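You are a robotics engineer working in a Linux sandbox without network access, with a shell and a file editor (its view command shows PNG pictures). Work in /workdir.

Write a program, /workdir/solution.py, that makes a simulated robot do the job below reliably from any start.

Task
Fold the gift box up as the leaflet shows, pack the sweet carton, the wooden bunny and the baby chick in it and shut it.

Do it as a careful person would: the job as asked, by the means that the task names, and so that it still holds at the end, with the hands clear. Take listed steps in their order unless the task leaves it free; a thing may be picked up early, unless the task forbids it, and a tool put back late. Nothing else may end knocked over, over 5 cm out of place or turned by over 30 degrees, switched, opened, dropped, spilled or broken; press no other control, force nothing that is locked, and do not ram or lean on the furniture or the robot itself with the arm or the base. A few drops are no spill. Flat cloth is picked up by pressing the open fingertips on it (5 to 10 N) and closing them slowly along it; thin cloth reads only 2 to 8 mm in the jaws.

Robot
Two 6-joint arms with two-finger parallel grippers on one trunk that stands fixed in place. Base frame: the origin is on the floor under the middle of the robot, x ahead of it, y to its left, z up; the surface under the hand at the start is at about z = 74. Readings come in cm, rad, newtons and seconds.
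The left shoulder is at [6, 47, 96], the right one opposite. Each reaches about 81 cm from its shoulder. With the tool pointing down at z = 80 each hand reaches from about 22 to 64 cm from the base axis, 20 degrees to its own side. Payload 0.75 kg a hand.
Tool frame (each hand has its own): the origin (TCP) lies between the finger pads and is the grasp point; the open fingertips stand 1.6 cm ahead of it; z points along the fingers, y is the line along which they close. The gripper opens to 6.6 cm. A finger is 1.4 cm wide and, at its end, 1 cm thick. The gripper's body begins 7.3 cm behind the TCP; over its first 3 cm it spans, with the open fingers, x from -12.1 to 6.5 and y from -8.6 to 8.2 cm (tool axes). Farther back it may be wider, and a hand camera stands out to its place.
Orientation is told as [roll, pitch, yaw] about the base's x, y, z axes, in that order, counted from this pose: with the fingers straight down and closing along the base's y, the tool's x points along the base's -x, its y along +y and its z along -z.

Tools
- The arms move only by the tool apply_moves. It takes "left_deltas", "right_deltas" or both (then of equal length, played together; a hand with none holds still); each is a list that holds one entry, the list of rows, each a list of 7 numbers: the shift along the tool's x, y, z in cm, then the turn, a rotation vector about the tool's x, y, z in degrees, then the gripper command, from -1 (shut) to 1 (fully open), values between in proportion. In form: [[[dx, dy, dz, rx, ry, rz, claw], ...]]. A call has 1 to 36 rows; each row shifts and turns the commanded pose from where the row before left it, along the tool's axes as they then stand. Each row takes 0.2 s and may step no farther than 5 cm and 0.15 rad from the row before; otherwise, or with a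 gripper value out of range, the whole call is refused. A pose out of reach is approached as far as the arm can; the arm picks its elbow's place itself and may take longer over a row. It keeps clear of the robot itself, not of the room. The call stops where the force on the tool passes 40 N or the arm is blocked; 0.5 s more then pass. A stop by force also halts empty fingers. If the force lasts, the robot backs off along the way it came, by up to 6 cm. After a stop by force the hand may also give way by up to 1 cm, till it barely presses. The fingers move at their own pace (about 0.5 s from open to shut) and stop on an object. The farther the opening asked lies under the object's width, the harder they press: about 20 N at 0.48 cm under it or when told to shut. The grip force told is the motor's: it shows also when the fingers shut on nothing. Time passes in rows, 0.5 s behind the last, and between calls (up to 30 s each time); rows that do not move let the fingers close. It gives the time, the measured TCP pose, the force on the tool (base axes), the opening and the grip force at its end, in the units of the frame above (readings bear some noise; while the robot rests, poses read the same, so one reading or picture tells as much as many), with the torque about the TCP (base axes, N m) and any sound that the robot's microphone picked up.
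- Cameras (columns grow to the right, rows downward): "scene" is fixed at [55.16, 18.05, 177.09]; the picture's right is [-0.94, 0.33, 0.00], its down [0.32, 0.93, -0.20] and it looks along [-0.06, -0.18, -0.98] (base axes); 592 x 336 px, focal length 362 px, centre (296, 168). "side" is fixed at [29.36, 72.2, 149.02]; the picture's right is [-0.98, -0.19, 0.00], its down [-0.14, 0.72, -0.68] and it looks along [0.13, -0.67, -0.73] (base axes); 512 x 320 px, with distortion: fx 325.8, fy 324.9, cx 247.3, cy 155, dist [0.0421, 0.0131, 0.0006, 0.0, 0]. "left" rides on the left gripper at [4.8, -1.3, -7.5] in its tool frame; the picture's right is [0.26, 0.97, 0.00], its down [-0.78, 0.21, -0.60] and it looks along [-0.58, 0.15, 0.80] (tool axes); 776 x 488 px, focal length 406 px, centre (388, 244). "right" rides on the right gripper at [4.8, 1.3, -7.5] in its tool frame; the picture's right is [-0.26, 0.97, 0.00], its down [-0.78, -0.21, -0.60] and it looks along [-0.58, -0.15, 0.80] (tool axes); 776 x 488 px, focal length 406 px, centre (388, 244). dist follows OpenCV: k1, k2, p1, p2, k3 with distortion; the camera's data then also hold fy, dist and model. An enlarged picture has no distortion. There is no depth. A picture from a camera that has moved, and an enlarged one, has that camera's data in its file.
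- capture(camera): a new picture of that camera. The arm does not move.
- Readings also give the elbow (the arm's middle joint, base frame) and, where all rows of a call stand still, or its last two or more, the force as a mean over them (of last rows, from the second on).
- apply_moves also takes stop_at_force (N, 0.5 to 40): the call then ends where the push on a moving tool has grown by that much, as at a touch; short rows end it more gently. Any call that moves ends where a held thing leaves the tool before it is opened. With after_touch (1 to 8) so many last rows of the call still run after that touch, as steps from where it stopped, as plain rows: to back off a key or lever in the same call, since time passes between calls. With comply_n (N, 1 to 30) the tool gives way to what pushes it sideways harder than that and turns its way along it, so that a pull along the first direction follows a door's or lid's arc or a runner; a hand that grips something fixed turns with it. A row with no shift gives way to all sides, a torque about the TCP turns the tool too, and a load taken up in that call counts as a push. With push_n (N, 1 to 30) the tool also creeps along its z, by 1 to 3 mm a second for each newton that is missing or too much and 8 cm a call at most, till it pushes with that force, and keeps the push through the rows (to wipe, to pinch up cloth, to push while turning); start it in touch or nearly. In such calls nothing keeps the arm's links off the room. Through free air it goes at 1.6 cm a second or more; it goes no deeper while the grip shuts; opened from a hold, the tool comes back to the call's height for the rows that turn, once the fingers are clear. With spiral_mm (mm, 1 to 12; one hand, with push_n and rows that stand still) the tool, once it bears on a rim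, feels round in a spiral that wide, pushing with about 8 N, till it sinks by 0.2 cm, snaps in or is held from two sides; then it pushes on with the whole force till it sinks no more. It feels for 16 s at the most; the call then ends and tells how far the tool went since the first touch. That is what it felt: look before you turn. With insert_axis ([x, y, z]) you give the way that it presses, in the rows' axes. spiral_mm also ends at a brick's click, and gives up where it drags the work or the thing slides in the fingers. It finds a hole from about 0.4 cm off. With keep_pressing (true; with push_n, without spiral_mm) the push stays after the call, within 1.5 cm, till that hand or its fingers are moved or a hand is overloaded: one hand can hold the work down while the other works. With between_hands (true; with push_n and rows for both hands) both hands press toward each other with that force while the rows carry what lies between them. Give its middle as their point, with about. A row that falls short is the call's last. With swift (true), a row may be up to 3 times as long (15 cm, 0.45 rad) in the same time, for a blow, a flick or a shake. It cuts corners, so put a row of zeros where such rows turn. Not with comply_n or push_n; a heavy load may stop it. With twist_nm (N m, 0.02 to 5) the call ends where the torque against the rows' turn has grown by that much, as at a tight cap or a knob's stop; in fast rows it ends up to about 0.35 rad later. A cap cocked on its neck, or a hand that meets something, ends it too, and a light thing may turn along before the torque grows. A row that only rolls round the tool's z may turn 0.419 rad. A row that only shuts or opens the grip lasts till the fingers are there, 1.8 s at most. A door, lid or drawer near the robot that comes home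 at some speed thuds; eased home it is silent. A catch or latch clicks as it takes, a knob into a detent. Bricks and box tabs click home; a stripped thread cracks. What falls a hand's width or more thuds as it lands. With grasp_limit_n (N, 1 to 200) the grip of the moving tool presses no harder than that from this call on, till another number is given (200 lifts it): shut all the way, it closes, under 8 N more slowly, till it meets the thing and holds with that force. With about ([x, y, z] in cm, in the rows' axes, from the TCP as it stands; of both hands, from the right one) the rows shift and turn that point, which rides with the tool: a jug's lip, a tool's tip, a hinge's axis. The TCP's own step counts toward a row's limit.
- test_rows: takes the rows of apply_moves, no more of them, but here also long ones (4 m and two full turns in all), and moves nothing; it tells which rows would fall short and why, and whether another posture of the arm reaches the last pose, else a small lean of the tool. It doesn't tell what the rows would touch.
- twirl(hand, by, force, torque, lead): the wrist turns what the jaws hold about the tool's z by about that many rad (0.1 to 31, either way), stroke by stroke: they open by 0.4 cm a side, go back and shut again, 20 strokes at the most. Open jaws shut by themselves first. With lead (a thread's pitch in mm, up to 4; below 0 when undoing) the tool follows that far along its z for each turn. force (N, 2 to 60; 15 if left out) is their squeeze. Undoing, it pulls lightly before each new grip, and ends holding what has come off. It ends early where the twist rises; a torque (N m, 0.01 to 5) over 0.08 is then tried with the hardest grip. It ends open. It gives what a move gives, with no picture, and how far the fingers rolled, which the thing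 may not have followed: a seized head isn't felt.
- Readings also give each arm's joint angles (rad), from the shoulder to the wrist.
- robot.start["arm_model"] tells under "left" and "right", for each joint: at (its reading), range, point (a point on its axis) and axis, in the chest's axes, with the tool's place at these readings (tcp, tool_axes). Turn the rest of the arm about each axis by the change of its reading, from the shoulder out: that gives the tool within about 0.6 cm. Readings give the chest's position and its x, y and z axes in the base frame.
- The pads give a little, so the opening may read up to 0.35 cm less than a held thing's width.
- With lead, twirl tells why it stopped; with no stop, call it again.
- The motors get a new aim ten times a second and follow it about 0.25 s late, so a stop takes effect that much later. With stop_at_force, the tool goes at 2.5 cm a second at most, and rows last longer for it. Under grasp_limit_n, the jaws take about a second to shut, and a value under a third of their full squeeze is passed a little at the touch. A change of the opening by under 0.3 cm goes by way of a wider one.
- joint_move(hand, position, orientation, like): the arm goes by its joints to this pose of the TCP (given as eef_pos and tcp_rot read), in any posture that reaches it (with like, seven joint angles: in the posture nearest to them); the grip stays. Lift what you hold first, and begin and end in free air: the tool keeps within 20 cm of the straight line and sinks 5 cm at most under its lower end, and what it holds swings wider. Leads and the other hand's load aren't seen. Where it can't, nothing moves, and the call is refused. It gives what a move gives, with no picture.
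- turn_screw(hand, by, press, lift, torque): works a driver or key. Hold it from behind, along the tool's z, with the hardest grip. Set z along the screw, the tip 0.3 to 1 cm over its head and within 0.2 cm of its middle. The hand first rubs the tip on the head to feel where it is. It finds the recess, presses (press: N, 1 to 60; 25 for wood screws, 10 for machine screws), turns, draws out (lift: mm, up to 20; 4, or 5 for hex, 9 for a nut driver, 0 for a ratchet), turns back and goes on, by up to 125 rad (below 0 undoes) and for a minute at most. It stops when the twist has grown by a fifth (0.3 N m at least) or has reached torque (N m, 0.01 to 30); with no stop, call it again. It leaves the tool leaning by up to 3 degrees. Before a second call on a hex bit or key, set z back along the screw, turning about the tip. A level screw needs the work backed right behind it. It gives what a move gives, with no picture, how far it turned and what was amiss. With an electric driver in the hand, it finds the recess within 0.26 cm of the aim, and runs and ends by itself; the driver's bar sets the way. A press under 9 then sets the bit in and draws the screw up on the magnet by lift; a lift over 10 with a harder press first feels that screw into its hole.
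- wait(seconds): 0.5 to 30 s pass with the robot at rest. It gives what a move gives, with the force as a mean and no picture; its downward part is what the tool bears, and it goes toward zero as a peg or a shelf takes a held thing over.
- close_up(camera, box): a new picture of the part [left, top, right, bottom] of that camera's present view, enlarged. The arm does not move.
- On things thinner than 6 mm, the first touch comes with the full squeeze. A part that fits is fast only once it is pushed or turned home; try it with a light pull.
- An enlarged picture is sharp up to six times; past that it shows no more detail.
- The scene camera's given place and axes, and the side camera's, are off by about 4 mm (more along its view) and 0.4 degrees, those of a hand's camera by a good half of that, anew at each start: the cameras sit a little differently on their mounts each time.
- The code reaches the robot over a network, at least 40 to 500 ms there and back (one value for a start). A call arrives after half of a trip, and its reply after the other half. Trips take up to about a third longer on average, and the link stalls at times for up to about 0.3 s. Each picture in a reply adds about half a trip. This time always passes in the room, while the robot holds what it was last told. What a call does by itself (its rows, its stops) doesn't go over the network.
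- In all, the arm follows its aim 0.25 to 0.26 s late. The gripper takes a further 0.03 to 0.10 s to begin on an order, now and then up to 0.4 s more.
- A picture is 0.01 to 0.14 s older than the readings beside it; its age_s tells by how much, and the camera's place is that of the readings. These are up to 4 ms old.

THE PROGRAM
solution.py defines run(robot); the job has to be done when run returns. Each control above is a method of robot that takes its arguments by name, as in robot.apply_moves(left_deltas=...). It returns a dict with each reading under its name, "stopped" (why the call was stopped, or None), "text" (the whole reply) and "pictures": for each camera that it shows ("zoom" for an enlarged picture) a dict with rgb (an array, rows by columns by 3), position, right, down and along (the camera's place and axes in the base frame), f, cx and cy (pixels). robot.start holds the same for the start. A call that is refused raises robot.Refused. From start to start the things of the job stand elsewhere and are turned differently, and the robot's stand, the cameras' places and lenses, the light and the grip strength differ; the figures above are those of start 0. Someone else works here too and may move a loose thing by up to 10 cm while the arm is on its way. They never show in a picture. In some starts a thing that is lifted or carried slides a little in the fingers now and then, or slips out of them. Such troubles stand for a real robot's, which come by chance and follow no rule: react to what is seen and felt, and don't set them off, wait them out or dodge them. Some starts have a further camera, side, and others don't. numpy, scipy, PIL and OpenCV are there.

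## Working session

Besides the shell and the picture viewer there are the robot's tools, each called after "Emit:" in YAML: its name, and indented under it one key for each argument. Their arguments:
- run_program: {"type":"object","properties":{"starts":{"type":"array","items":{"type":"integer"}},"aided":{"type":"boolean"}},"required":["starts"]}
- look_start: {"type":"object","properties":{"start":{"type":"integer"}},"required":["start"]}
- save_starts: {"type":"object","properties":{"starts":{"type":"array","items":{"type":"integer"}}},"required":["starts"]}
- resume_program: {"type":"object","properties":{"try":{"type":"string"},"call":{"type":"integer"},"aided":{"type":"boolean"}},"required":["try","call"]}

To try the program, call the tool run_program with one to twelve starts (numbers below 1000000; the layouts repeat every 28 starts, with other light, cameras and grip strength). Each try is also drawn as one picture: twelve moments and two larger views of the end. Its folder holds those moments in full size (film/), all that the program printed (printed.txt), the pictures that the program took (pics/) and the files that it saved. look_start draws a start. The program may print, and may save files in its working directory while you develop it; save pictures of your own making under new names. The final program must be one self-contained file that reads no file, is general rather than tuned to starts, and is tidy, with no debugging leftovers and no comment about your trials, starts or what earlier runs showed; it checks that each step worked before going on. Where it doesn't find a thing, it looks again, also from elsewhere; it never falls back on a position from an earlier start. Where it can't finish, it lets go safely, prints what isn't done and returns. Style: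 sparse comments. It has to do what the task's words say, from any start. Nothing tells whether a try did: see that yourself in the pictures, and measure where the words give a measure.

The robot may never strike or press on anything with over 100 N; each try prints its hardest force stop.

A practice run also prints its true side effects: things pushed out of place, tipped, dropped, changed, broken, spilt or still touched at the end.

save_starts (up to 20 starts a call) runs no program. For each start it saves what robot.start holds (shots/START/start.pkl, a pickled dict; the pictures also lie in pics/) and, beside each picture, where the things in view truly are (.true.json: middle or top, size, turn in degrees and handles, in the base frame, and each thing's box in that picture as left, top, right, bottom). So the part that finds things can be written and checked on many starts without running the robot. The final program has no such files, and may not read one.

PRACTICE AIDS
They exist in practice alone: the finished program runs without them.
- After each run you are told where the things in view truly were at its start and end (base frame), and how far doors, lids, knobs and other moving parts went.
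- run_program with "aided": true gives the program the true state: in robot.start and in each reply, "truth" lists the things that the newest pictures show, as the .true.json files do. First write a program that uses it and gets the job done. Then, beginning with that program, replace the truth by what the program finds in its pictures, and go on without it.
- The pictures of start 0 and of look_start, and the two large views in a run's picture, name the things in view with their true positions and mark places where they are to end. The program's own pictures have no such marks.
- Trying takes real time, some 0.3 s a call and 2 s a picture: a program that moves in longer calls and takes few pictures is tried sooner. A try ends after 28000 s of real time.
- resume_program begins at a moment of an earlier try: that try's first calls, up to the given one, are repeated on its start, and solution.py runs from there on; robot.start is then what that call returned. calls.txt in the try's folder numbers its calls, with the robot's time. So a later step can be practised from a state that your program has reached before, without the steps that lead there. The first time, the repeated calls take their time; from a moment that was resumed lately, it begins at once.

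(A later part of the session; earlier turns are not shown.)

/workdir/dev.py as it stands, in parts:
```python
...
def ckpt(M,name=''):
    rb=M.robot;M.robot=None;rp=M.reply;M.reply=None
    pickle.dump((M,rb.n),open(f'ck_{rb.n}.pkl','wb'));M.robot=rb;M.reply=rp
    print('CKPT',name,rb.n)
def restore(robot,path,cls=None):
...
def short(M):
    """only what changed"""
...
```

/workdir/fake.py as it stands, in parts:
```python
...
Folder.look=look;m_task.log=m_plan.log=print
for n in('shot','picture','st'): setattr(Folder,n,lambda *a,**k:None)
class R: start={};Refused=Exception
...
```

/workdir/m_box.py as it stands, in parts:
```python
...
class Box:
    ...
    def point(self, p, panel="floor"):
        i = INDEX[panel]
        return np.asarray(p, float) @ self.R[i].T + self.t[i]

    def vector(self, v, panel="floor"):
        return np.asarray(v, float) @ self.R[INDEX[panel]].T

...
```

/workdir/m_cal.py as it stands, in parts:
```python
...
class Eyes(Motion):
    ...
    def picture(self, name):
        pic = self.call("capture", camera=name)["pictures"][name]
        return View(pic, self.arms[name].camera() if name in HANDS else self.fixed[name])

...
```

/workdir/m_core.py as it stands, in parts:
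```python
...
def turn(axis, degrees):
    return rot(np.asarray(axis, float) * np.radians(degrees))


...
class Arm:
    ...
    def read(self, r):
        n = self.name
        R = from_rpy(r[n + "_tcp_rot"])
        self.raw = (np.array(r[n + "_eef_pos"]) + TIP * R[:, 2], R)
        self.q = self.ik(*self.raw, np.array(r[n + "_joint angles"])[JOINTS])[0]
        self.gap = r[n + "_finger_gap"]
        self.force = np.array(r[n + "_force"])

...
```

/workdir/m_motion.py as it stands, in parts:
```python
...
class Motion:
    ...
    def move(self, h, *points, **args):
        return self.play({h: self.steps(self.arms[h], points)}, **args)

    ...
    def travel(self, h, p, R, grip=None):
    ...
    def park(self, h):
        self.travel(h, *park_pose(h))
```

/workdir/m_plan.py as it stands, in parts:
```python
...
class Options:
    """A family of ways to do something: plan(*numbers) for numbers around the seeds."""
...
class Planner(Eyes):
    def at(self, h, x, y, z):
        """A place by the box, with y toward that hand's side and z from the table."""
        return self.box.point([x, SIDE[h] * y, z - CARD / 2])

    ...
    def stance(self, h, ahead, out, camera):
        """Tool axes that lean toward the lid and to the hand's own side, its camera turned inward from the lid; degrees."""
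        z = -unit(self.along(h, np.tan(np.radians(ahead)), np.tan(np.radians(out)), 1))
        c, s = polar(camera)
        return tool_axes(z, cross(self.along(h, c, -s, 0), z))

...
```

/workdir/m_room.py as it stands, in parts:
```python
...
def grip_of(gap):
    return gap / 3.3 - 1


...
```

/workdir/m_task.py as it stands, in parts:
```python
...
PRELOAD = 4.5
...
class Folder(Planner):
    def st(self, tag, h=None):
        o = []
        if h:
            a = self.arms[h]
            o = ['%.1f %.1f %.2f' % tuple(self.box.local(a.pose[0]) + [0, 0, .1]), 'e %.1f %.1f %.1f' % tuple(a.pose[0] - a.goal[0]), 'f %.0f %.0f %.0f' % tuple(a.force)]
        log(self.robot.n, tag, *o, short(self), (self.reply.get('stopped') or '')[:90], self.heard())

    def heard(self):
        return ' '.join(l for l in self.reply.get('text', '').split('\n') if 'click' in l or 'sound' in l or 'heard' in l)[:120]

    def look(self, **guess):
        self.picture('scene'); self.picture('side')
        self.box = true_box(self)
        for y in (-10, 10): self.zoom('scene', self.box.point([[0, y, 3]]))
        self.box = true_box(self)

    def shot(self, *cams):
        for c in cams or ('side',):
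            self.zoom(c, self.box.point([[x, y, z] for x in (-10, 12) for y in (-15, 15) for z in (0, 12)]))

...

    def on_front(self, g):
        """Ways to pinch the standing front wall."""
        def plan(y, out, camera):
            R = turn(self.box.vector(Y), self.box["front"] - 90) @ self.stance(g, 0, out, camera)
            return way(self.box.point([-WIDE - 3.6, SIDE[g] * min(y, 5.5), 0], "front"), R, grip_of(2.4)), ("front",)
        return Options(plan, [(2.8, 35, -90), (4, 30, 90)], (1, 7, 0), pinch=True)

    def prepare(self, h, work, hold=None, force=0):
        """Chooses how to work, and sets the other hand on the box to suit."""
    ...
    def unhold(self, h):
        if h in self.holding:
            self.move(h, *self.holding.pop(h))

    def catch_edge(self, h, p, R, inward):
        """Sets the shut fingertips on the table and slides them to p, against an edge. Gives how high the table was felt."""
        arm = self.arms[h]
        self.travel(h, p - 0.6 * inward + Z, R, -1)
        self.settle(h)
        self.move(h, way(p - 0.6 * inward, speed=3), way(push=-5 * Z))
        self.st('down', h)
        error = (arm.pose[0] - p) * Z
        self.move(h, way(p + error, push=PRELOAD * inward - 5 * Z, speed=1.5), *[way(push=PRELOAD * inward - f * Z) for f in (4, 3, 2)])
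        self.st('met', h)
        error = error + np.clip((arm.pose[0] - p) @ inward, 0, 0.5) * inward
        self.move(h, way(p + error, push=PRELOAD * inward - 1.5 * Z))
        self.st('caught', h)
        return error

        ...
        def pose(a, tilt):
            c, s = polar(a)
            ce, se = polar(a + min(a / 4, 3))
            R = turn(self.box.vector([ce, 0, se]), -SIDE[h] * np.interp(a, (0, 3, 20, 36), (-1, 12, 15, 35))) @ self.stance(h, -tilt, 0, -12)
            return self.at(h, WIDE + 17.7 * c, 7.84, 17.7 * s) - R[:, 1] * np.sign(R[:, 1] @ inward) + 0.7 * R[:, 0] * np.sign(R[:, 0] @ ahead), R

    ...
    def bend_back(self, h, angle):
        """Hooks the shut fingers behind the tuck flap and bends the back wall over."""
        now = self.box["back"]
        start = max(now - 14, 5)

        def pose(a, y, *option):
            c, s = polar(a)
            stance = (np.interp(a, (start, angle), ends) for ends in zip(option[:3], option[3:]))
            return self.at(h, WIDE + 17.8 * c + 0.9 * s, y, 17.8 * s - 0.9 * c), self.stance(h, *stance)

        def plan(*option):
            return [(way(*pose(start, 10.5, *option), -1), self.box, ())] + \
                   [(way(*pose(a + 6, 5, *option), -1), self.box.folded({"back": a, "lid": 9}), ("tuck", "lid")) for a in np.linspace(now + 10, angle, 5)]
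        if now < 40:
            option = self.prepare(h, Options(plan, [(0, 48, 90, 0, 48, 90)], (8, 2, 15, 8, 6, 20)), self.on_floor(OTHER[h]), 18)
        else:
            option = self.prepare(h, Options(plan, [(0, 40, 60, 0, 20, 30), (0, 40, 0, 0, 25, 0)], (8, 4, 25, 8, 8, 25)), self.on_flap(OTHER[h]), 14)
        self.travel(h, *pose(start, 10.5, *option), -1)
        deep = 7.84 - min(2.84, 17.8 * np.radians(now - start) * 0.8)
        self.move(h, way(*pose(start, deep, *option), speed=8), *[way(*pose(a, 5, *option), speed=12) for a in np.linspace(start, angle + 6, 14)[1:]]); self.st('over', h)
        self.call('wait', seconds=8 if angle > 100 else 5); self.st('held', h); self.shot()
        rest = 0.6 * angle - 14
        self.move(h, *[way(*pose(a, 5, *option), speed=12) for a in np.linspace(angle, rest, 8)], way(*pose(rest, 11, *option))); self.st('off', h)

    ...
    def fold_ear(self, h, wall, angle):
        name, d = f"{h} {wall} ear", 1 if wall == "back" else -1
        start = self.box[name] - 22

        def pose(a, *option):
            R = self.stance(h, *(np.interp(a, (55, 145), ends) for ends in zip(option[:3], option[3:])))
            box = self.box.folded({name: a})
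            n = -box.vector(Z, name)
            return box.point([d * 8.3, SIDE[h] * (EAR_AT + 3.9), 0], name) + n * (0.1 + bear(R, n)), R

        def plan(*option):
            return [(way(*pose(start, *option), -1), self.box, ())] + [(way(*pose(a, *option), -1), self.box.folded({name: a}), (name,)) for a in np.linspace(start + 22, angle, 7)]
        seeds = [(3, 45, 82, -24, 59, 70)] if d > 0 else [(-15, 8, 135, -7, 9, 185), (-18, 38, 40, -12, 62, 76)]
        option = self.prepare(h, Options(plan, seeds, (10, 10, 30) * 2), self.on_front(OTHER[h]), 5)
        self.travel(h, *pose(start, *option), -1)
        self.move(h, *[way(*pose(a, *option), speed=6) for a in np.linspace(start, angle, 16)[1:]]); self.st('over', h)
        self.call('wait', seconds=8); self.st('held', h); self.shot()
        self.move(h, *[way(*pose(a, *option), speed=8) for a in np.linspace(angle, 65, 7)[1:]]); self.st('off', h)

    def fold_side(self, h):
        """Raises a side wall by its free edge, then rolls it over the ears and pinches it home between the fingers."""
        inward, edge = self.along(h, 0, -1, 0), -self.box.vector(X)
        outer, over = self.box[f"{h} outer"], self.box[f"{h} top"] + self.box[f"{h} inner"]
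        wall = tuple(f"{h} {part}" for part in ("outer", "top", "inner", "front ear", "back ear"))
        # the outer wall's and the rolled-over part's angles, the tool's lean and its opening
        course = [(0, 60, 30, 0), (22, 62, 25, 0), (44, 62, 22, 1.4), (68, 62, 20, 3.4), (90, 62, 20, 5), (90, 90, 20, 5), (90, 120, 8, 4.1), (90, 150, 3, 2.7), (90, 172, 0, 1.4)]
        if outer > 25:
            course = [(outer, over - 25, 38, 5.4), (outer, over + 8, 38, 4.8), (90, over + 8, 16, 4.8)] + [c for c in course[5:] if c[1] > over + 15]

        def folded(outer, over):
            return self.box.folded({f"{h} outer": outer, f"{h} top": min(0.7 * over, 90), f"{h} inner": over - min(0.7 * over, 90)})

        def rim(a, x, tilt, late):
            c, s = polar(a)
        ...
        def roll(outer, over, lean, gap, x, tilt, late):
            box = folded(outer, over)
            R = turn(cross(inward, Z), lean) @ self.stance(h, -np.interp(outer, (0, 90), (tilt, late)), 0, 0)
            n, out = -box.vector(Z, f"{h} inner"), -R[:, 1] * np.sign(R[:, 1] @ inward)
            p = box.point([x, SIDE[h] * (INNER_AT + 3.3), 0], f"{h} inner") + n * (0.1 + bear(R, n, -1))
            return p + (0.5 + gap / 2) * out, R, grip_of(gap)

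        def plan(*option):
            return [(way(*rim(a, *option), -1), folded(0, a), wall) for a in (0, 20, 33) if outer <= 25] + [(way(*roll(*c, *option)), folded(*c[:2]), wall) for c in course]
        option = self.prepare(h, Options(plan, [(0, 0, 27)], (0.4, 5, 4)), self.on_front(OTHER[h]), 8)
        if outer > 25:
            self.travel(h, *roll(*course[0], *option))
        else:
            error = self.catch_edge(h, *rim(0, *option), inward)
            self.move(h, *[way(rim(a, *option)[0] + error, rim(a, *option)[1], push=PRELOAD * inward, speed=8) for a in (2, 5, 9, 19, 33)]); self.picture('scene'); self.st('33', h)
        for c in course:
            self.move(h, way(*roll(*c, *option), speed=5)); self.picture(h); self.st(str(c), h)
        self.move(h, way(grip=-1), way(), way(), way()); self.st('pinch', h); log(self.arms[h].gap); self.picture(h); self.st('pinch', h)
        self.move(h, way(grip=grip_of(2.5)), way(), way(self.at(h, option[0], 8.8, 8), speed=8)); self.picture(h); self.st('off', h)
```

```bash
cd /workdir && ./lg 175
```

```text
/workdir/runs/042_start5
186 start LFE86 LBE82 box(41.7 8.9 74.1 -6 t0)  
   chose right [  0.    0.   27.    2.8  35.  -90. ] room 1.2 score 0.0
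188 hold -5.8 2.7 3.72 e 0.0 -0.1 0.0 f -1 1 11 Fr82 Ba73 Li5 RFE93 RBE94 box(41.4 8.8 74.1 -7 t0)  
190 down 0.6 -23.0 0.17 e 0.1 0.1 0.1 f -2 -3 7   
191 met 0.5 -22.8 0.21 e 0.0 -0.3 0.0 f -1 -8 5   
192 caught 0.5 -22.8 0.21 e 0.0 -0.3 0.0 f -1 -8 7   
194 33 1.0 -21.5 2.65 e 0.5 -0.4 -0.0 f 0 -8 3 RT12 RI19  
196 (0, 60, 30, 0) 0.0 -18.1 2.69 e 0.0 -0.0 -0.1 f -2 -4 2 RO8 RI30 box(42.1 9.5 74.2 -5 t1)  
198 (22, 62, 25, 0) 0.1 -16.8 5.08 e 0.1 -0.6 -0.7 f 1 -1 -2 Fr84 RO22  
200 (44, 62, 22, 1.4) 0.3 -14.8 7.03 e 0.2 -0.7 -0.6 f 1 -2 -2 RO44 RT19 RI33  
202 (68, 62, 20, 3.4) 0.2 -11.8 8.24 e 0.2 -0.3 -0.0 f -2 -5 1 RO74 RT16 RI28  
204 (90, 62, 20, 5) 0.2 -9.3 7.24 e 0.1 -0.5 -0.2 f -2 -5 1 RFE126 RBE107 RO95 RT20 RI32  
206 (90, 90, 20, 5) 0.2 -8.2 6.06 e 0.1 -0.1 0.2 f -2 -3 3 Fr82 RFE146 RBE122 RO100 RT43 RI35  
208 (90, 120, 8, 4.1) 0.3 -7.5 5.86 e 0.3 0.3 1.1 f -3 -6 9 Ba75 RFE148 RBE128 RT46 RI51  
210 (90, 150, 3, 2.7) 0.1 -7.0 5.99 e 0.2 1.2 2.5 f -4 -5 18 RO102 RT39 RI60 box(42.0 9.1 74.1 -6 t0)  
212 (90, 172, 0, 1.4) 0.1 -6.9 6.01 e 0.3 1.8 3.1 f -3 -2 18 Fr80 RFE145 RBE130 RT22 RI80  
213 pinch 0.1 -6.8 6.06 e 0.3 1.8 3.1 f -2 -2 20 Ba73 RFE148 RO104 RT-9 RI111  
1.91
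214 pinch 0.1 -6.8 6.06 e 0.3 1.8 3.1 f -2 -2 20   
216 off -0.4 -8.6 7.24 e -0.3 0.3 -0.8 f 2 5 -1 RFE93 RBE94 RO89 RT14 RI77 box(41.4 8.5 74.1 -8 t0)  
220 look   
229 end RI75 box(42.5 8.2 74.1 -2 t0)  
   chose left [ 0.1 -0.5 18.   4.1 26.7 90. ] room -0.5 score -34.5
232 hold -6.5 -3.5 3.73 e -0.5 0.6 0.1 f -1 0 9 Fr75 Ba85 RO81 RI93 box(41.6 6.4 74.1 -15 t0)  
237 down 0.5 23.2 0.23 e -0.1 0.1 0.2 f -3 1 14 RFE91  
238 met 0.5 22.2 0.24 e -0.1 -0.3 0.0 f -1 0 1   
239 caught 0.3 21.5 0.22 e -0.3 -0.7 -0.0 f -4 4 3   
241 33 0.0 19.8 2.64 e -0.6 -1.1 -0.1 f 0 -1 1 RFE90  
243 (0, 60, 30, 0) -0.4 18.2 2.38 e -0.4 0.2 -0.4 f -2 1 1   
245 (22, 62, 25, 0) -0.1 16.3 5.64 e -0.2 0.1 -0.2 f 4 -2 -2 RI95  
247 (44, 62, 22, 1.4) -0.0 14.4 7.49 e -0.1 0.3 -0.2 f 2 -2 -3   
249 (68, 62, 20, 3.4) 0.0 11.7 8.09 e -0.1 0.2 -0.1 f 1 -0 -3 RFE88  
251 (90, 62, 20, 5) 0.1 8.9 7.32 e 0.1 0.1 -0.0 f 1 -1 1   
253 (90, 90, 20, 5) 0.1 8.4 5.73 e 0.0 0.2 -0.0 f -2 2 1   
255 (90, 120, 8, 4.1) 0.2 8.1 4.63 e 0.1 0.2 -0.0 f -2 2 1   
257 (90, 150, 3, 2.7) 0.3 8.5 3.53 e 0.2 0.2 0.1 f -2 2 1   
259 (90, 172, 0, 1.4) 0.4 8.9 2.97 e 0.3 0.2 0.0 f -2 2 2 LFE70  
260 pinch 0.2 8.1 3.17 e 0.1 -0.6 0.2 f -2 0 3 LFE76 box(41.5 6.4 74.2 -13 t1)  
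0.18
261 pinch 0.2 8.1 3.17 e 0.1 -0.6 0.2 f -2 0 3   
263 off 0.3 9.1 7.93 e 0.2 0.3 -0.1 f 0 0 -2   
267 look   
   chose left [-2.3 -0.8 21.6] room 0.4 score -3.0
270 down -1.8 23.2 0.21 e 0.0 0.0 0.1 f -2 1 16   
271 met -1.8 22.5 0.21 e -0.0 -0.1 -0.0 f -4 6 4   
272 caught -1.6 22.4 0.22 e 0.1 -0.1 0.0 f 0 4 1   
274 33 -1.8 21.1 2.69 e 0.0 0.0 -0.0 f -2 4 2 LT16 LI17  
276 (0, 60, 30, 0) -2.2 18.8 2.60 e 0.2 0.7 -0.1 f 2 2 2 LO8 LT19 LI19  
278 (22, 62, 25, 0) -2.2 16.8 5.71 e 0.1 0.5 -0.1 f 4 -0 -2 LO26 LT21  
280 (44, 62, 22, 1.4) -2.0 14.9 7.79 e 0.4 0.7 0.1 f 4 1 -0 LO51 LT17 LI13  
282 (68, 62, 20, 3.4) -2.1 11.9 8.23 e 0.2 0.4 -0.0 f 3 -0 -2 LFE86 LBE87 LO79 LT14 LI11  
284 (90, 62, 20, 5) -2.1 9.4 7.43 e 0.3 0.5 0.1 f 1 2 2 LFE114 LBE120 LO96 LT23 LI17  
286 (90, 90, 20, 5) -2.0 8.5 5.98 e 0.3 0.3 0.2 f -2 3 4 LT58 LI19  
288 (90, 120, 8, 4.1) -1.7 8.0 5.60 e 0.6 -0.1 0.9 f -3 4 10 Ba78 LBE118 LT46 LI58  
290 (90, 150, 3, 2.7) -1.8 8.1 4.09 e 0.5 -0.2 0.6 f -2 2 5 LFE89 LBE89 LO89 LT37 LI109  
292 (90, 172, 0, 1.4) -1.8 8.1 3.98 e 0.4 -0.6 1.1 f -5 3 12 LT38 LI117  
293 pinch -1.6 8.5 3.96 e 0.5 -0.4 1.0 f -3 4 11 LT46 LI123  
0.95
294 pinch -1.6 8.5 3.96 e 0.5 -0.4 1.0 f -3 4 11   
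296 off -1.9 10.0 7.69 e 0.6 1.1 -0.3 f 0 2 -3 LFE86 LBE82 LO62 LT27 LI73 RI93 box(41.3 6.9 74.1 -10 t0)  
300 look RO79  
309 end Fr66 LO51 LI67 RT7 RI60 box(39.9 5.8 74.1 5 t0)  
12:47:40
```

```bash
cd /workdir && python - <<'E'
s=open('m_task.py').read()
s=s.replace('''            R = turn(self.box.vector(Y), self.box["front"] - 90) @ self.stance(g, 0, out, camera)
            return way(self.box.point([-WIDE - 3.6, SIDE[g] * min(y, 5.5), 0], "front"), R, grip_of(2.4)), ("front",)''','''            R = turn(self.box.vector(Y), angle - 90) @ self.stance(g, 0, out, camera)
            return way(self.box.folded({"front": angle}).point([-WIDE - 3.6, SIDE[g] * min(y, 5.5), 0], "front"), R, grip_of(3)), ("front",)''')
s=s.replace('def on_front(self, g):','def on_front(self, g, angle):')
s=s.replace('self.on_front(OTHER[h]), 5)','self.on_front(OTHER[h], self.box["front"]), 5)').replace('self.on_front(OTHER[h]), 8)','self.on_front(OTHER[h], 91), 8)')
s=s.replace("(68, 62, 20, 3.4), (90, 62, 20, 5), (90, 90, 20, 5), (90, 120, 8, 4.1)","(66, 66, 20, 3.4), (80, 76, 20, 5), (86, 94, 20, 4.6), (90, 120, 8, 4.1)")
s=s.replace('''        self.move(h, way(grip=grip_of(2.5)), way(), way(self.at(h, option[0], 8.8, 8)''','''        p = self.arms[h].pose[0]
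        for f in (8, 16, 22):
            self.move(h, way(p, push=-f * Z), way(), way(), way()); self.picture(h); self.st('push', h); log(self.arms[h].gap)
        self.move(h, way(p, push=0 * Z))
        self.move(h, way(grip=grip_of(2.5)), way(), way(self.at(h, option[0], 8.8, 8)''')
s=s.replace("""self.picture(h); self.st(str(c), h)""","""self.st(str(c), h); self.picture(h); self.st('')""")
s=s.replace("self.picture(h); self.st('push', h)","self.st('push', h); self.picture(h); self.st('')")
s=s.replace("""        log(self.robot.n, tag, *o, short(self), (self.reply.get('stopped') or '')[:90], self.heard())""","""        if tag: log('\\n%d' % self.robot.n, tag, *o, end=' ')
        log(short(self), (self.reply.get('stopped') or '')[:90], self.heard(), end='')""")
open('m_task.py','w').write(s)
E
cat > solution.py <<'E'
import sys; sys.path.insert(0,'/workdir')
from m_task import *
@wrap
def run(robot,H):
    M=H['M']=restore(robot,'038_start5/ck_182.pkl',Folder)
    M.look();M.st('start')
    for h in HANDS[::-1]:
        M.fold_side(h);M.look();M.st('look')
        M.unhold(OTHER[h]);M.park('left');M.park('right');M.look();M.shot('side','scene');M.st('end');ckpt(M)
        if M.box[h+' top']+M.box[h+' inner']<160: break
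E
```

```text
(no output)
```

Emit:
resume_program:
  try: "038_start5"
  call: 182
  aided: true

```text
start 5: the program ran to its end; ended at 487 s after 54 calls; force stops 0; side effects: none; picture: runs/043_start5/film.png
truly, at the start (base frame, cm): gift box middle [34.9, 8.1, 74.1], turned -87.0 degrees; sweet carton middle [54.2, -16.2, 75.5], turned -12.0 degrees; gift box inside top [35.3, 8.1, 74.2], turned -87.0 degrees; wooden bunny middle [52.9, -24.3, 75.3], turned -102.0 degrees; baby chick middle [50.8, -32.0, 76.1], turned -12.0 degrees; gift box right inner wall middle [35.8, -10.4, 74.1], turned to 0.0 degrees (shut 90.0, open 0.0); gift box right wall top middle [35.6, -7.2, 74.1], turned to 0.0 degrees (shut 90.0, open 0.0); gift box right outer wall middle [35.5, -4.0, 74.1], turned to -0.0 degrees (shut 90.0, open 0.0); gift tray middle [52.5, -24.0, 74.5], turned -12.0 degrees; gift box right back ear middle [43.6, -2.7, 74.1], turned to 0.0 degrees (shut 90.0, open 0.0); gift box right front ear middle [27.2, -3.5, 74.1], turned to -0.0 degrees (shut 90.0, open 0.0); gift box front wall middle [26.6, 7.7, 74.1], turned to 0.0 degrees (shut 90.0, open 0.0); gift box right lid wing middle [52.1, -1.6, 74.1], turned to 0.0 degrees (shut 90.0, open 0.0); gift box left front ear middle [26.2, 18.9, 74.1], turned to -0.0 degrees (shut 90.0, open 0.0); gift box left outer wall middle [34.3, 20.2, 74.1], turned to -0.0 degrees (shut 90.0, open 0.0); gift box back wall middle [43.2, 8.5, 74.1], turned to -0.0 degrees (shut 90.0, open 0.0)
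truly, at the end (base frame, cm): gift box middle [41.8, 9.2, 74.1], turned -97.0 degrees; sweet carton middle [54.2, -16.2, 75.5], turned -12.0 degrees; gift box inside top [42.2, 9.1, 74.2], turned -97.0 degrees; wooden bunny middle [52.9, -24.3, 75.3], turned -102.0 degrees; baby chick middle [50.8, -32.0, 76.1], turned -12.0 degrees; blue t-shirt middle [36.0, -68.8, 76.3]; gift box left inner wall middle [44.0, 27.5, 74.1], turned to -0.0 degrees (shut 90.0, open 0.0); gift box left wall top middle [43.6, 24.4, 74.1], turned to 0.0 degrees (shut 90.0, open 0.0); gift box left front ear middle [39.5, 18.5, 77.2], turned to 85.8 degrees (shut 90.0, open 0.0); gift box left lid wing middle [51.0, 18.6, 85.1], turned to 0.1 degrees (shut 90.0, open 0.0); gift box left outer wall middle [43.2, 21.2, 74.1], turned to 0.1 degrees (shut 90.0, open 0.0); checked napkin middle [56.5, -65.1, 75.5]; gift box left back ear middle [46.7, 17.8, 77.5], turned to 81.6 degrees (shut 90.0, open 0.0); gift tray middle [52.5, -24.0, 74.5], turned -12.0 degrees
truly, parts that move: gift box right inner wall turns from 90 (shut) to 0 (open) degrees: 0 at the start, 0 to 128.1 on the way, 79.3 at the end; gift box right wall top turns from 90 (shut) to 0 (open) degrees: 0 at the start, -0.7 to 54.5 on the way, 27.6 at the end; gift box right outer wall turns from 90 (shut) to 0 (open) degrees: -0 at the start, -0.1 to 90.5 on the way, 69.1 at the end; gift box right back ear turns from 90 (shut) to 0 (open) degrees: 0 at the start, 0 to 96.9 on the way, 86.4 at the end; gift box right front ear turns from 90 (shut) to 0 (open) degrees: -0 at the start, -0 to 92.8 on the way, 90 at the end; gift box front wall turns from 90 (shut) to 0 (open) degrees: 0 at the start, 0 to 91.9 on the way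, 83 at the end; gift box right lid wing turns from 90 (shut) to 0 (open) degrees: 0 at the start, 0 to 0.1 on the way, 0.1 at the end; gift box left front ear turns from 90 (shut) to 0 (open) degrees: -0 at the start, -0 to 85.9 on the way, 85.8 at the end
CKPT  236
CKPT end 236
```

```bash
cd /workdir && ./lg 175
```

```text
/workdir/runs/043_start5

186 start LFE86 LBE82 box(41.7 8.9 74.1 -6 t0)     chose right [  0.    0.   27.    2.8  35.  -90. ] room 1.2 score 0.0

188 hold -5.4 2.6 3.71 e -0.1 -0.2 0.0 f -2 2 10 Fr91 Ba72 Li5 RFE93 RBE94 box(41.4 8.7 74.1 -7 t0)  
190 down 0.4 -23.1 0.17 e -0.0 0.0 0.1 f -5 -5 10   
191 met 0.4 -22.9 0.19 e -0.1 -0.4 0.0 f -3 -9 6   
192 caught 0.4 -22.8 0.19 e -0.1 -0.3 0.0 f -3 -9 6   
194 33 1.0 -21.3 2.77 e 0.5 -0.2 0.1 f 0 -7 2 RT13 RI19 box(41.6 9.1 74.1 -6 t0)  
195 (0, 60, 30, 0) 0.2 -18.2 2.75 e 0.2 -0.2 0.0 f -2 -4 3 RO8 RT15 RI29    
197 (22, 62, 25, 0) 0.4 -16.9 5.07 e 0.3 -0.7 -0.7 f 1 -2 -2 RO22 RI32    
199 (44, 62, 22, 1.4) 0.4 -14.8 7.08 e 0.3 -0.6 -0.6 f 1 -2 -2 RO43 RT23 RI35    
201 (66, 66, 20, 3.4) 0.3 -11.9 8.15 e 0.3 -0.4 0.0 f -3 -4 2 RO73 RT19 RI31    
203 (80, 76, 20, 5) 0.3 -10.0 7.30 e 0.3 -0.2 0.2 f -1 -4 2 RO90 RT22 RI35    
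205 (86, 94, 20, 4.6) 0.3 -8.7 6.00 e 0.3 -0.3 0.1 f -2 -5 3 RBE97 RT54 RI38    
207 (90, 120, 8, 4.1) -0.2 -7.8 4.80 e -0.2 0.1 0.1 f -2 -3 3 RBE89 RT43 RI81    
209 (90, 150, 3, 2.7) -0.1 -7.8 4.51 e -0.0 0.4 1.0 f -5 -7 10 RT36 RI102  RBE90  
211 (90, 172, 0, 1.4) -0.0 -8.2 4.13 e 0.0 0.5 1.2 f -4 -5 12 RI120    
213 pinch 0.2 -8.5 4.08 e 0.2 0.1 1.2 f -8 -12 13 RFE90 RT47 RI128 box(42.0 9.3 74.1 -5 t0)  0.66

214 pinch 0.2 -8.5 4.08 e 0.2 0.1 1.2 f -8 -12 13   
215 push 0.0 -8.7 4.08 e -0.1 -0.1 -0.0 f -4 -7 -2 RT50    0.6

217 push 0.0 -8.7 4.05 e -0.1 -0.1 -0.0 f -2 -2 2     0.6

219 push -0.0 -8.7 4.08 e -0.2 -0.1 -0.0 f -4 -7 -3 Ba74    0.58

223 off -0.3 -9.1 6.80 e -0.4 -0.3 -1.2 f 1 1 -2 RBE86 RO80 RT27 RI79 box(41.7 8.9 74.1 -7 t0)  
227 look RI77  
236 end Fr83 RO69 RI79 box(41.8 9.2 74.1 -7 t0)  
12:52:48
```

```bash
cd /workdir && python - <<'E'
s=open('m_task.py').read()
s=s.replace("self.move(h, way(p, push=-f * Z), way(), way(), way());","self.move(h, *[way(p, push=-f * Z)] * 4);")
s=s.replace("for f in (8, 16, 22):","for f in (12, 20, 27):")
s=s.replace("""        for c in course:
            self.move(h, way(*roll(*c, *option), speed=5)); self.st(str(c), h); self.picture(h); self.st('')""","""        self.move(h, *[way(*roll(*c, *option), speed=5) for c in course]); self.st('rolled', h); self.picture(h); self.st('')""")
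s=s.replace("""self.move(h, way(grip=-1), way(), way(), way()); self.st('pinch', h); log(self.arms[h].gap); self.picture(h); self.st('pinch', h)""","""self.move(h, way(grip=-1), way(), way(), way(), grasp_limit_n=12); self.st('pinch', h); log(self.arms[h].gap, end=''); self.picture(h); self.st('')""")
s=s.replace("self.st(''); log(self.arms[h].gap)","self.st(''); log(self.arms[h].gap, end='')")
s=s.replace("self.move(h, way(p, push=0 * Z))","self.move(h, way(self.arms[h].pose[0]), grasp_limit_n=200)")
open('m_task.py','w').write(s)
E
```

```text
(no output)
```

Emit:
resume_program:
  try: "038_start5"
  call: 182
  aided: true

```text
start 5: the program ran to its end; ended at 481 s after 38 calls; force stops 0; side effects: none; picture: runs/044_start5/film.png
truly, at the start (base frame, cm): gift box middle [34.9, 8.1, 74.1], turned -87.0 degrees; sweet carton middle [54.2, -16.2, 75.5], turned -12.0 degrees; gift box inside top [35.3, 8.1, 74.2], turned -87.0 degrees; wooden bunny middle [52.9, -24.3, 75.3], turned -102.0 degrees; baby chick middle [50.8, -32.0, 76.1], turned -12.0 degrees; gift box right inner wall middle [35.8, -10.4, 74.1], turned to 0.0 degrees (shut 90.0, open 0.0); gift box right wall top middle [35.6, -7.2, 74.1], turned to 0.0 degrees (shut 90.0, open 0.0); gift box right outer wall middle [35.5, -4.0, 74.1], turned to -0.0 degrees (shut 90.0, open 0.0); gift tray middle [52.5, -24.0, 74.5], turned -12.0 degrees; gift box right back ear middle [43.6, -2.7, 74.1], turned to 0.0 degrees (shut 90.0, open 0.0); gift box right front ear middle [27.2, -3.5, 74.1], turned to -0.0 degrees (shut 90.0, open 0.0); gift box front wall middle [26.6, 7.7, 74.1], turned to 0.0 degrees (shut 90.0, open 0.0); gift box right lid wing middle [52.1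, -1.6, 74.1], turned to 0.0 degrees (shut 90.0, open 0.0); gift box left front ear middle [26.2, 18.9, 74.1], turned to -0.0 degrees (shut 90.0, open 0.0); gift box left outer wall middle [34.3, 20.2, 74.1], turned to -0.0 degrees (shut 90.0, open 0.0); gift box back wall middle [43.2, 8.5, 74.1], turned to -0.0 degrees (shut 90.0, open 0.0)
truly, at the end (base frame, cm): gift box middle [41.2, 8.7, 74.1], turned -97.0 degrees; sweet carton middle [54.2, -16.2, 75.5], turned -12.0 degrees; gift box inside top [41.6, 8.7, 74.2], turned -97.0 degrees; wooden bunny middle [52.9, -24.3, 75.3], turned -102.0 degrees; baby chick middle [50.8, -32.0, 76.1], turned -12.0 degrees; blue t-shirt middle [36.0, -68.8, 76.3]; gift box left inner wall middle [43.6, 27.1, 74.1], turned to -0.0 degrees (shut 90.0, open 0.0); gift box left lid wing middle [48.6, 18.3, 85.4], turned to 0.1 degrees (shut 90.0, open 0.0); gift box left wall top middle [43.2, 23.9, 74.1], turned to 0.0 degrees (shut 90.0, open 0.0); gift box left front ear middle [39.0, 18.1, 77.2], turned to 85.8 degrees (shut 90.0, open 0.0); gift box left outer wall middle [42.7, 20.7, 74.1], turned to 0.2 degrees (shut 90.0, open 0.0); checked napkin middle [56.5, -65.1, 75.5]; gift box left back ear middle [45.6, 17.4, 77.1], turned to 81.7 degrees (shut 90.0, open 0.0); gift tray middle [52.5, -24.0, 74.5], turned -12.0 degrees; gift box tuck flap middle [47.5, 7.9, 93.2], turned to 0.9 degrees (shut 90.0, open 0.0)
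truly, parts that move: gift box right inner wall turns from 90 (shut) to 0 (open) degrees: 0 at the start, 0 to 0.7 on the way, 0.5 at the end; gift box right wall top turns from 90 (shut) to 0 (open) degrees: 0 at the start, -0.8 to 0 on the way, -0.5 at the end; gift box right outer wall turns from 90 (shut) to 0 (open) degrees: -0 at the start, -0 to 0.2 on the way, 0.1 at the end; gift box right back ear turns from 90 (shut) to 0 (open) degrees: 0 at the start, 0 to 95.5 on the way, 92.1 at the end; gift box right front ear turns from 90 (shut) to 0 (open) degrees: -0 at the start, -0 to 95.6 on the way, 92.3 at the end; gift box front wall turns from 90 (shut) to 0 (open) degrees: 0 at the start, 0 to 92 on the way, 83.1 at the end; gift box right lid wing turns from 90 (shut) to 0 (open) degrees: 0 at the start, 0 to 0.1 on the way, 0.1 at the end; gift box left front ear turns from 90 (shut) to 0 (open) degrees: -0 at the start, -0 to 85.9 on the way, 85.8 at the end
CKPT  220
CKPT end 220
```

```bash
cd /workdir && ./lg 175
```

```text
/workdir/runs/044_start5

186 start LFE86 LBE82 box(41.7 8.9 74.1 -6 t0)     chose right [  0.    0.   27.    2.8  35.  -90. ] room 1.2 score 0.0

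188 hold -5.5 2.6 3.62 e -0.3 -0.2 -0.1 f -2 0 10 Fr91 Ba72 Li5 RFE93 RBE94 box(41.2 8.7 74.1 -7 t0)  
190 down 0.5 -22.9 0.29 e 0.0 0.2 0.2 f -0 -2 9   
191 met 0.2 -22.1 0.37 e -0.2 0.4 0.1 f -1 -3 2   
192 caught -0.0 -21.5 0.40 e -0.4 0.7 0.1 f -2 -4 2   
194 33 -0.0 -19.8 2.77 e -0.4 1.0 -0.0 f 3 3 -3   
195 rolled 0.0 -8.8 2.68 e -0.0 -0.1 -0.2 f -2 -5 1     
197 pinch 0.0 -8.9 2.73 e 0.0 -0.2 -0.2 f -2 -5 3 RFE96 RBE96  0.18  
199 push 0.0 -9.0 2.66 e -0.0 -0.1 -0.1 f 3 2 12 RFE94    0.15
201 push -0.1 -9.4 2.06 e -0.2 -0.4 -0.7 f 1 -0 17 Ba80 RFE89 RBE89    0.19
203 push -0.3 -9.5 1.48 e -0.4 -0.5 -1.3 f 5 5 16 Ba87 RFE88 RBE88    0.19
207 off -0.0 -9.1 6.75 e -0.1 -0.3 -1.2 f 1 -0 -3 Ba85 RFE92 RBE92  
211 look   
220 end Fr83  
12:56:00
```

```bash
cd /workdir && python - <<'E'
s=open('m_task.py').read()
s=s.replace("p - 0.6 * inward","p - 1.3 * inward")
s=s.replace("speed=1.5), *[way(push=PRELOAD * inward - f * Z) for f in (4, 3, 2)])","speed=2), *[way(push=PRELOAD * inward - f * Z) for f in (4, 3, 2)])")
s=s.replace("np.clip((arm.pose[0] - p) @ inward, 0, 0.5) * inward","np.interp((arm.pose[0] - p) @ inward, (-1.3, -0.4, 0, 0.6), (-0.9, 0, 0, 0.6)) * inward")
open('m_task.py','w').write(s)
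E
```

```text
(no output)
```

Emit:
resume_program:
  try: "038_start5"
  call: 182
  aided: true

```text
start 5: the program ran to its end; ended at 486 s after 38 calls; force stops 0; side effects: none; picture: runs/045_start5/film.png
truly, at the start (base frame, cm): gift box middle [34.9, 8.1, 74.1], turned -87.0 degrees; sweet carton middle [54.2, -16.2, 75.5], turned -12.0 degrees; gift box inside top [35.3, 8.1, 74.2], turned -87.0 degrees; wooden bunny middle [52.9, -24.3, 75.3], turned -102.0 degrees; baby chick middle [50.8, -32.0, 76.1], turned -12.0 degrees; gift box right inner wall middle [35.8, -10.4, 74.1], turned to 0.0 degrees (shut 90.0, open 0.0); gift box right wall top middle [35.6, -7.2, 74.1], turned to 0.0 degrees (shut 90.0, open 0.0); gift box right outer wall middle [35.5, -4.0, 74.1], turned to -0.0 degrees (shut 90.0, open 0.0); gift tray middle [52.5, -24.0, 74.5], turned -12.0 degrees; gift box right back ear middle [43.6, -2.7, 74.1], turned to 0.0 degrees (shut 90.0, open 0.0); gift box right front ear middle [27.2, -3.5, 74.1], turned to -0.0 degrees (shut 90.0, open 0.0); gift box front wall middle [26.6, 7.7, 74.1], turned to 0.0 degrees (shut 90.0, open 0.0); gift box right lid wing middle [52.1, -1.6, 74.1], turned to 0.0 degrees (shut 90.0, open 0.0); gift box left front ear middle [26.2, 18.9, 74.1], turned to -0.0 degrees (shut 90.0, open 0.0); gift box left outer wall middle [34.3, 20.2, 74.1], turned to -0.0 degrees (shut 90.0, open 0.0); gift box back wall middle [43.2, 8.5, 74.1], turned to -0.0 degrees (shut 90.0, open 0.0)
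truly, at the end (base frame, cm): gift box middle [41.9, 9.6, 74.1], turned -96.0 degrees; sweet carton middle [54.2, -16.2, 75.5], turned -12.0 degrees; gift box inside top [42.3, 9.6, 74.2], turned -96.0 degrees; wooden bunny middle [52.9, -24.3, 75.3], turned -102.0 degrees; baby chick middle [50.8, -32.0, 76.1], turned -12.0 degrees; blue t-shirt middle [36.0, -68.8, 76.3]; gift box left inner wall middle [44.0, 28.0, 74.1], turned to -0.0 degrees (shut 90.0, open 0.0); gift box left lid wing middle [49.5, 19.3, 85.4], turned to 0.1 degrees (shut 90.0, open 0.0); gift box left wall top middle [43.6, 24.9, 74.1], turned to 0.0 degrees (shut 90.0, open 0.0); gift box left front ear middle [39.6, 19.0, 77.2], turned to 85.8 degrees (shut 90.0, open 0.0); gift box left outer wall middle [43.3, 21.7, 74.1], turned to 0.0 degrees (shut 90.0, open 0.0); checked napkin middle [56.5, -65.1, 75.5]; gift box left back ear middle [46.3, 18.4, 77.2], turned to 81.6 degrees (shut 90.0, open 0.0); gift tray middle [52.5, -24.0, 74.5], turned -12.0 degrees; gift box tuck flap middle [48.9, 8.9, 93.2], turned to -1.1 degrees (shut 90.0, open 0.0)
truly, parts that move: gift box right inner wall turns from 90 (shut) to 0 (open) degrees: 0 at the start, 0 to 111.5 on the way, 93.4 at the end; gift box right wall top turns from 90 (shut) to 0 (open) degrees: 0 at the start, -6.8 to 12.1 on the way, 5.6 at the end; gift box right outer wall turns from 90 (shut) to 0 (open) degrees: -0 at the start, -0.1 to 91.1 on the way, 79 at the end; gift box right back ear turns from 90 (shut) to 0 (open) degrees: 0 at the start, 0 to 166.9 on the way, 99.2 at the end; gift box right front ear turns from 90 (shut) to 0 (open) degrees: -0 at the start, -0 to 126.1 on the way, 92.7 at the end; gift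 box front wall turns from 90 (shut) to 0 (open) degrees: 0 at the start, 0 to 91.9 on the way, 83 at the end; gift box right lid wing turns from 90 (shut) to 0 (open) degrees: 0 at the start, -0.3 to 0.1 on the way, -0.3 at the end; gift box left front ear turns from 90 (shut) to 0 (open) degrees: -0 at the start, -0 to 85.9 on the way, 85.8 at the end
CKPT  220
CKPT end 220
```

```bash
cd /workdir && ./lg 175
```

```text
/workdir/runs/045_start5

186 start LFE86 LBE82 box(41.7 8.9 74.1 -6 t0)     chose right [  0.    0.   27.    2.8  35.  -90. ] room 1.2 score 0.0

188 hold -5.4 2.6 3.67 e -0.1 -0.2 -0.0 f -2 1 8 Fr91 Ba72 Li4 RFE93 RBE94 box(41.3 8.7 74.1 -7 t0)  
190 down 0.5 -23.7 0.19 e 0.1 0.1 0.1 f -0 -2 9   
191 met 0.5 -22.9 0.17 e -0.0 -0.4 -0.0 f -2 -9 5   
192 caught 0.5 -22.9 0.17 e -0.0 -0.4 -0.0 f -4 -10 6   
194 33 1.1 -21.4 2.68 e 0.6 -0.3 -0.0 f 2 -6 2 RT12 RI18 box(41.5 9.1 74.1 -6 t0)  
195 rolled 0.2 -6.9 6.00 e 0.4 1.7 3.1 f -3 -5 17 Ba91 Li2 RFE114 RBE167 RO91 RT-7 RI112 box(41.9 9.5 74.1 -6 t0)    
197 pinch 0.2 -6.9 6.06 e 0.4 1.7 3.1 f -5 -2 19 RFE112 RT-1 RI106  3.54  
199 push 0.2 -6.9 6.12 e 0.0 0.0 0.1 f -1 -5 17 Li-2 RT0 RI105    3.54
201 push 0.2 -6.9 6.11 e -0.0 0.0 0.1 f 2 -2 26 RFE114 RBE164    3.54
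203 push 0.2 -6.9 6.09 e -0.0 0.0 0.0 f 3 2 33     3.54
207 off 0.0 -8.7 7.07 e 0.0 0.1 -0.9 f 3 7 -0 Ba83 Li0 RFE93 RBE101 RO80 RT6 RI95  
211 look Li3 RBE99  
220 end Fr83 RI93  
12:59:51
```

```bash
cd /workdir
python - <<'E'
s=open('m_task.py').read()
s=s.replace("""        if now < 40:
""","""        if self.box[f"{h} back ear"] > 45:
            option = self.prepare(h, Options(plan, [(0, 40, 60, 0, 40, 60), (0, 40, 0, 0, 40, 0)], (8, 4, 25, 8, 8, 25)), self.on_front(OTHER[h], 91), 8)
        elif now < 40:
""")
s=s.replace("""        rest = 0.6 * angle - 14
""","""        rest = max(0.6 * angle - 14, start)
""")
s=s.replace("[(0, 0, 27)]","[(0, 0, 32)]")
open('m_task.py','w').write(s)
E
cat > solution.py <<'E'
import sys; sys.path.insert(0,'/workdir')
from m_task import *
@wrap
def run(robot,H):
    M=H['M']=restore(robot,'038_start5/ck_182.pkl',Folder)
    M.look();M.st('start')
    M.bend_back('right',88);M.look(back=85);M.st('look')
    for h in HANDS[::-1]:
        M.fold_side(h);M.look();M.st('look')
        M.unhold(OTHER[h]);M.park('left');M.park('right');M.look();M.shot('side','scene');M.st('end');ckpt(M)
        if M.box[h+' top']+M.box[h+' inner']<160: break
E
python fake.py | grep -A1 -e chose -e Err
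```

```text
   chose right [  0.   40.    0.    0.   40.    0.    2.8  35.  -90. ] room 1.0 score -0.0
183 l 19 clr 5.0 q4 0.71..1.37 dq 0.12 [0.6 0.4 2.  0.9 0.7 1.3] [-5.2  5.1  6.9]
```

```bash
cd /workdir && sed -i "s/for n in('shot','picture','st')/for n in('shot','picture','st','zoom')/" fake.py && python fake.py | tail -18 | cut -c1-200
```

```text
 in run
    try: f(robot,H)
         ~^^^^^^^^^
  File "/workdir/solution.py", line 7, in run
    M.bend_back('right',88);M.look(back=85);M.st('look')
    ~~~~~~~~~~~^^^^^^^^^^^^
  File "/workdir/m_task.py", line 135, in bend_back
    self.move(h, way(*pose(start, deep, *option), speed=8), *[way(*pose(a, 5, *option), speed=12) for a in np.linspace(start, angle + 6, 14)[1:]]); self.st('over', h)
    ~~~~~~~~~^^^^^^^^^^^^^^^^^^^^^^^^^^^^^^^^^^^^^^^^^^^^^^^^^^^^^^^^^^^^^^^^^^^^^^^^^^^^^^^^^^^^^^^^^^^^^^^^^^^^^^^^^^^^^^^^^^^^^^^^^^^^^^^^^^^^^
  File "/workdir/m_motion.py", line 88, in move
    return self.play({h: self.steps(self.arms[h], points)}, **args)
                         ~~~~~~~~~~^^^^^^^^^^^^^^^^^^^^^^
  File "/workdir/m_motion.py", line 45, in steps
    raise Failed(f"the {arm.name} hand can't reach {np.round(b[0], 1)}")
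m_core.Failed: the right hand can't reach [56.7  2.7 88.7]

CKPT end 185
time [11.3]
```

```bash
cd /workdir && python - <<'E'
s=open('m_task.py').read()
s=s.replace("""        if self.box[f"{h} back ear"] > 45:
            option = self.prepare(h, Options(plan, [(0, 40, 60, 0, 40, 60), (0, 40, 0, 0, 40, 0)], (8, 4, 25, 8, 8, 25)), self.on_front(OTHER[h], 91), 8)
        elif now < 40:
""","""        if now < 40:
""")
s=s.replace("""    def fold_side(self, h):""","""    def square_back(self, h):
        \"\"\"Pulls the back wall upright by its ear.\"\"\"
        name = f"{h} back ear"
        boxes = [self.box.folded({"back": a, name: 90}) for a in (self.box["back"], 92)]

        def pose(box, tilt, camera, back=0):
            R = self.stance(h, -tilt, 0, camera)
            return box.point([8.4, SIDE[h] * (EAR_AT + 3.6), 0], name) - back * R[:, 2], R
        work = Options(lambda *o: [(way(*pose(box, *o), grip_of(2)), box, (name, f"{h} front ear")) for box in boxes], [(35, 0), (20, 180)], (6, 0))
        option = self.prepare(h, work, self.on_front(OTHER[h], 91), 8)
        self.travel(h, *pose(boxes[0], *option, 5), grip_of(3))
        self.move(h, way(*pose(boxes[0], *option), speed=6), *[way(grip=-1)] * 4); self.st('pinched', h)
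        self.move(h, way(*pose(boxes[1], *option), push=-4 * Z, speed=2), *[way(push=-4 * Z)] * 15); self.picture('scene'); self.st('square', h)
        self.move(h, way(), *[way(grip=grip_of(3))] * 3, way(*pose(boxes[1], *option, 5), speed=8)); self.st('off', h)

    def fold_side(self, h):""")
open('m_task.py','w').write(s)
E
sed -i "s/M.bend_back('right',88)/M.square_back('right')/" solution.py; python fake.py | tail -28 | cut -c1-200 | grep -A1 -e chose -e Err -e Fail
```

```text
   chose right [ 30.4 180.    2.4  35.2 -90. ] room 0.5 score -0.6
       H | H:0.5lid
--
   chose right [ 0.  -0.5 34. ] room 1.1 score -0.0
189 r 1 clr 2.3 q4 1.06..1.06 dq 0.00 [ 1.1  0.8  1.1 -0.5  1.1 -1.6] [-0.9 -8.9  7.2]
```

```bash
cd /workdir && sed -i 's/for a in (self.box\["back"\], 92)\]/for a in (self.box["back"], 90)]/' m_task.py
```

```text
(no output)
```

Emit:
resume_program:
  try: "038_start5"
  call: 182
  aided: true

```text
start 5: the program ran to its end; ended at 502 s after 49 calls; force stops 0; side effects: none; picture: runs/046_start5/film.png
truly, at the start (base frame, cm): gift box middle [34.9, 8.1, 74.1], turned -87.0 degrees; sweet carton middle [54.2, -16.2, 75.5], turned -12.0 degrees; gift box inside top [35.3, 8.1, 74.2], turned -87.0 degrees; wooden bunny middle [52.9, -24.3, 75.3], turned -102.0 degrees; baby chick middle [50.8, -32.0, 76.1], turned -12.0 degrees; gift box right inner wall middle [35.8, -10.4, 74.1], turned to 0.0 degrees (shut 90.0, open 0.0); gift box right wall top middle [35.6, -7.2, 74.1], turned to 0.0 degrees (shut 90.0, open 0.0); gift box right outer wall middle [35.5, -4.0, 74.1], turned to -0.0 degrees (shut 90.0, open 0.0); gift tray middle [52.5, -24.0, 74.5], turned -12.0 degrees; gift box right back ear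 middle [43.6, -2.7, 74.1], turned to 0.0 degrees (shut 90.0, open 0.0); gift box right front ear middle [27.2, -3.5, 74.1], turned to -0.0 degrees (shut 90.0, open 0.0); gift box front wall middle [26.6, 7.7, 74.1], turned to 0.0 degrees (shut 90.0, open 0.0); gift box right lid wing middle [52.1, -1.6, 74.1], turned to 0.0 degrees (shut 90.0, open 0.0); gift box left front ear middle [26.2, 18.9, 74.1], turned to -0.0 degrees (shut 90.0, open 0.0); gift box left outer wall middle [34.3, 20.2, 74.1], turned to -0.0 degrees (shut 90.0, open 0.0); gift box back wall middle [43.2, 8.5, 74.1], turned to -0.0 degrees (shut 90.0, open 0.0)
truly, at the end (base frame, cm): gift box middle [42.1, 10.3, 74.1], turned -97.0 degrees; sweet carton middle [54.2, -16.2, 75.5], turned -12.0 degrees; gift box inside top [42.5, 10.2, 74.2], turned -97.0 degrees; wooden bunny middle [52.9, -24.3, 75.3], turned -102.0 degrees; baby chick middle [50.8, -32.0, 76.1], turned -12.0 degrees; blue t-shirt middle [36.0, -68.8, 76.3]; gift box left inner wall middle [44.3, 28.6, 74.1], turned to -0.1 degrees (shut 90.0, open 0.0); gift box left wall top middle [44.0, 25.5, 74.1], turned to 0.0 degrees (shut 90.0, open 0.0); gift box left lid wing middle [50.3, 19.8, 85.3], turned to 0.1 degrees (shut 90.0, open 0.0); gift box left front ear middle [39.9, 19.6, 77.2], turned to 85.8 degrees (shut 90.0, open 0.0); gift box left outer wall middle [43.6, 22.3, 74.1], turned to 0.1 degrees (shut 90.0, open 0.0); checked napkin middle [56.5, -65.1, 75.5]; gift box left back ear middle [46.8, 19.0, 77.3], turned to 81.6 degrees (shut 90.0, open 0.0); gift tray middle [52.5, -24.0, 74.5], turned -12.0 degrees; gift box tuck flap middle [49.8, 9.3, 93.1], turned to 0.9 degrees (shut 90.0, open 0.0)
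truly, parts that move: gift box right inner wall turns from 90 (shut) to 0 (open) degrees: 0 at the start, 0 to 122.4 on the way, 75.5 at the end; gift box right wall top turns from 90 (shut) to 0 (open) degrees: 0 at the start, -0.8 to 58.6 on the way, 34 at the end; gift box right outer wall turns from 90 (shut) to 0 (open) degrees: -0 at the start, -0 to 90.5 on the way, 75.1 at the end; gift box right back ear turns from 90 (shut) to 0 (open) degrees: 0 at the start, 0 to 93.7 on the way, 87.6 at the end; gift box right front ear turns from 90 (shut) to 0 (open) degrees: -0 at the start, -0 to 92.8 on the way, 89.7 at the end; gift box front wall turns from 90 (shut) to 0 (open) degrees: 0 at the start, 0 to 91.4 on the way, 83 at the end; gift box right lid wing turns from 90 (shut) to 0 (open) degrees: 0 at the start, 0 to 0.1 on the way, 0.1 at the end; gift box left front ear turns from 90 (shut) to 0 (open) degrees: -0 at the start, -0 to 85.9 on the way, 85.8 at the end
CKPT  231
CKPT end 231
```

```bash
cd /workdir && ./lg 175
```

```text
/workdir/runs/046_start5

186 start LFE86 LBE82 box(41.7 8.9 74.1 -6 t0)     chose right [ 29.8 180.    1.8  33.4 -90. ] room 1.0 score -0.2

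188 hold -5.2 1.6 3.77 e 0.0 -0.2 0.1 f -2 0 9 Fr91 Ba72 Li5 RFE93 RBE94  
190 pinched 2.9 -8.9 4.07 e 0.0 -0.1 -0.0 f -4 -7 2 RBE91  
192 square 2.6 -8.9 3.85 e 0.8 -0.2 0.7 f 3 1 10 Ba76  
193 off -0.8 -9.0 6.75 e -0.1 -0.1 -0.7 f 3 4 -3   
197 look      chose right [ 0.5  2.9 28.8] room 1.1 score -0.1

201 down 1.0 -23.8 0.17 e 0.1 0.0 0.1 f -4 -2 10   
202 met 1.0 -23.0 0.17 e 0.0 -0.5 0.0 f -3 -10 10   
203 caught 1.0 -22.7 0.20 e 0.0 -0.1 0.0 f -1 -6 3   
205 33 1.3 -21.5 2.33 e 0.3 -0.2 -0.4 f 3 -2 -2 RT15 RI16  
206 rolled 0.5 -8.4 3.77 e 0.1 0.3 0.9 f -6 -7 11 RO90 RT47 RI115    
208 pinch 0.5 -8.4 3.76 e 0.1 0.2 0.8 f -5 -9 11 RI116  1.45  
210 push 0.5 -8.8 3.47 e -0.1 -0.3 -0.3 f -1 -3 12 RFE91 RT52 RI122  Ba78  0.88
212 push 0.4 -8.9 3.39 e -0.1 -0.4 -0.4 f 0 -2 20 RT56    0.62
214 push 0.4 -8.9 3.20 e -0.2 -0.5 -0.6 f 3 0 21 RT58 RI121    0.61
218 off 0.2 -9.2 6.54 e -0.2 -0.3 -1.5 f -0 1 -2 Ba80 RBE88 RO83 RT35 RI80  
222 look   
231 end Fr83 RO75 RI76 box(42.1 10.3 74.1 -7 t0)  
13:05:19
```

```bash
cd /workdir && python - <<'E'
s=open('m_task.py').read()
s=s.replace("""            R = self.stance(h, -tilt, 0, camera)
            return box.point([8.4""","""            R = self.stance(h, 90 - box["back"] - tilt, 0, camera)
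            return box.point([8.4""")
s=s.replace("[(35, 0), (20, 180)], (6, 0))","[(45, 0), (38, 180)], (6, 0))")
open('m_task.py','w').write(s)
E
python fake.py | tail -28 | cut -c1-200 | grep -A1 -e chose -e Err -e Fail
```

```text
   chose right [ 41.  180.    2.7  35.6 -90. ] room 0.8 score -0.2
       H  L1| H:1.0lid
--
   chose right [ 0.  -0.5 34. ] room 1.1 score -0.0
189 r 1 clr 2.6 q4 1.03..1.03 dq 0.00 [ 1.2  0.8  1.2 -0.8  1.  -1.4] [-1.5 -8.9  6.8]
```

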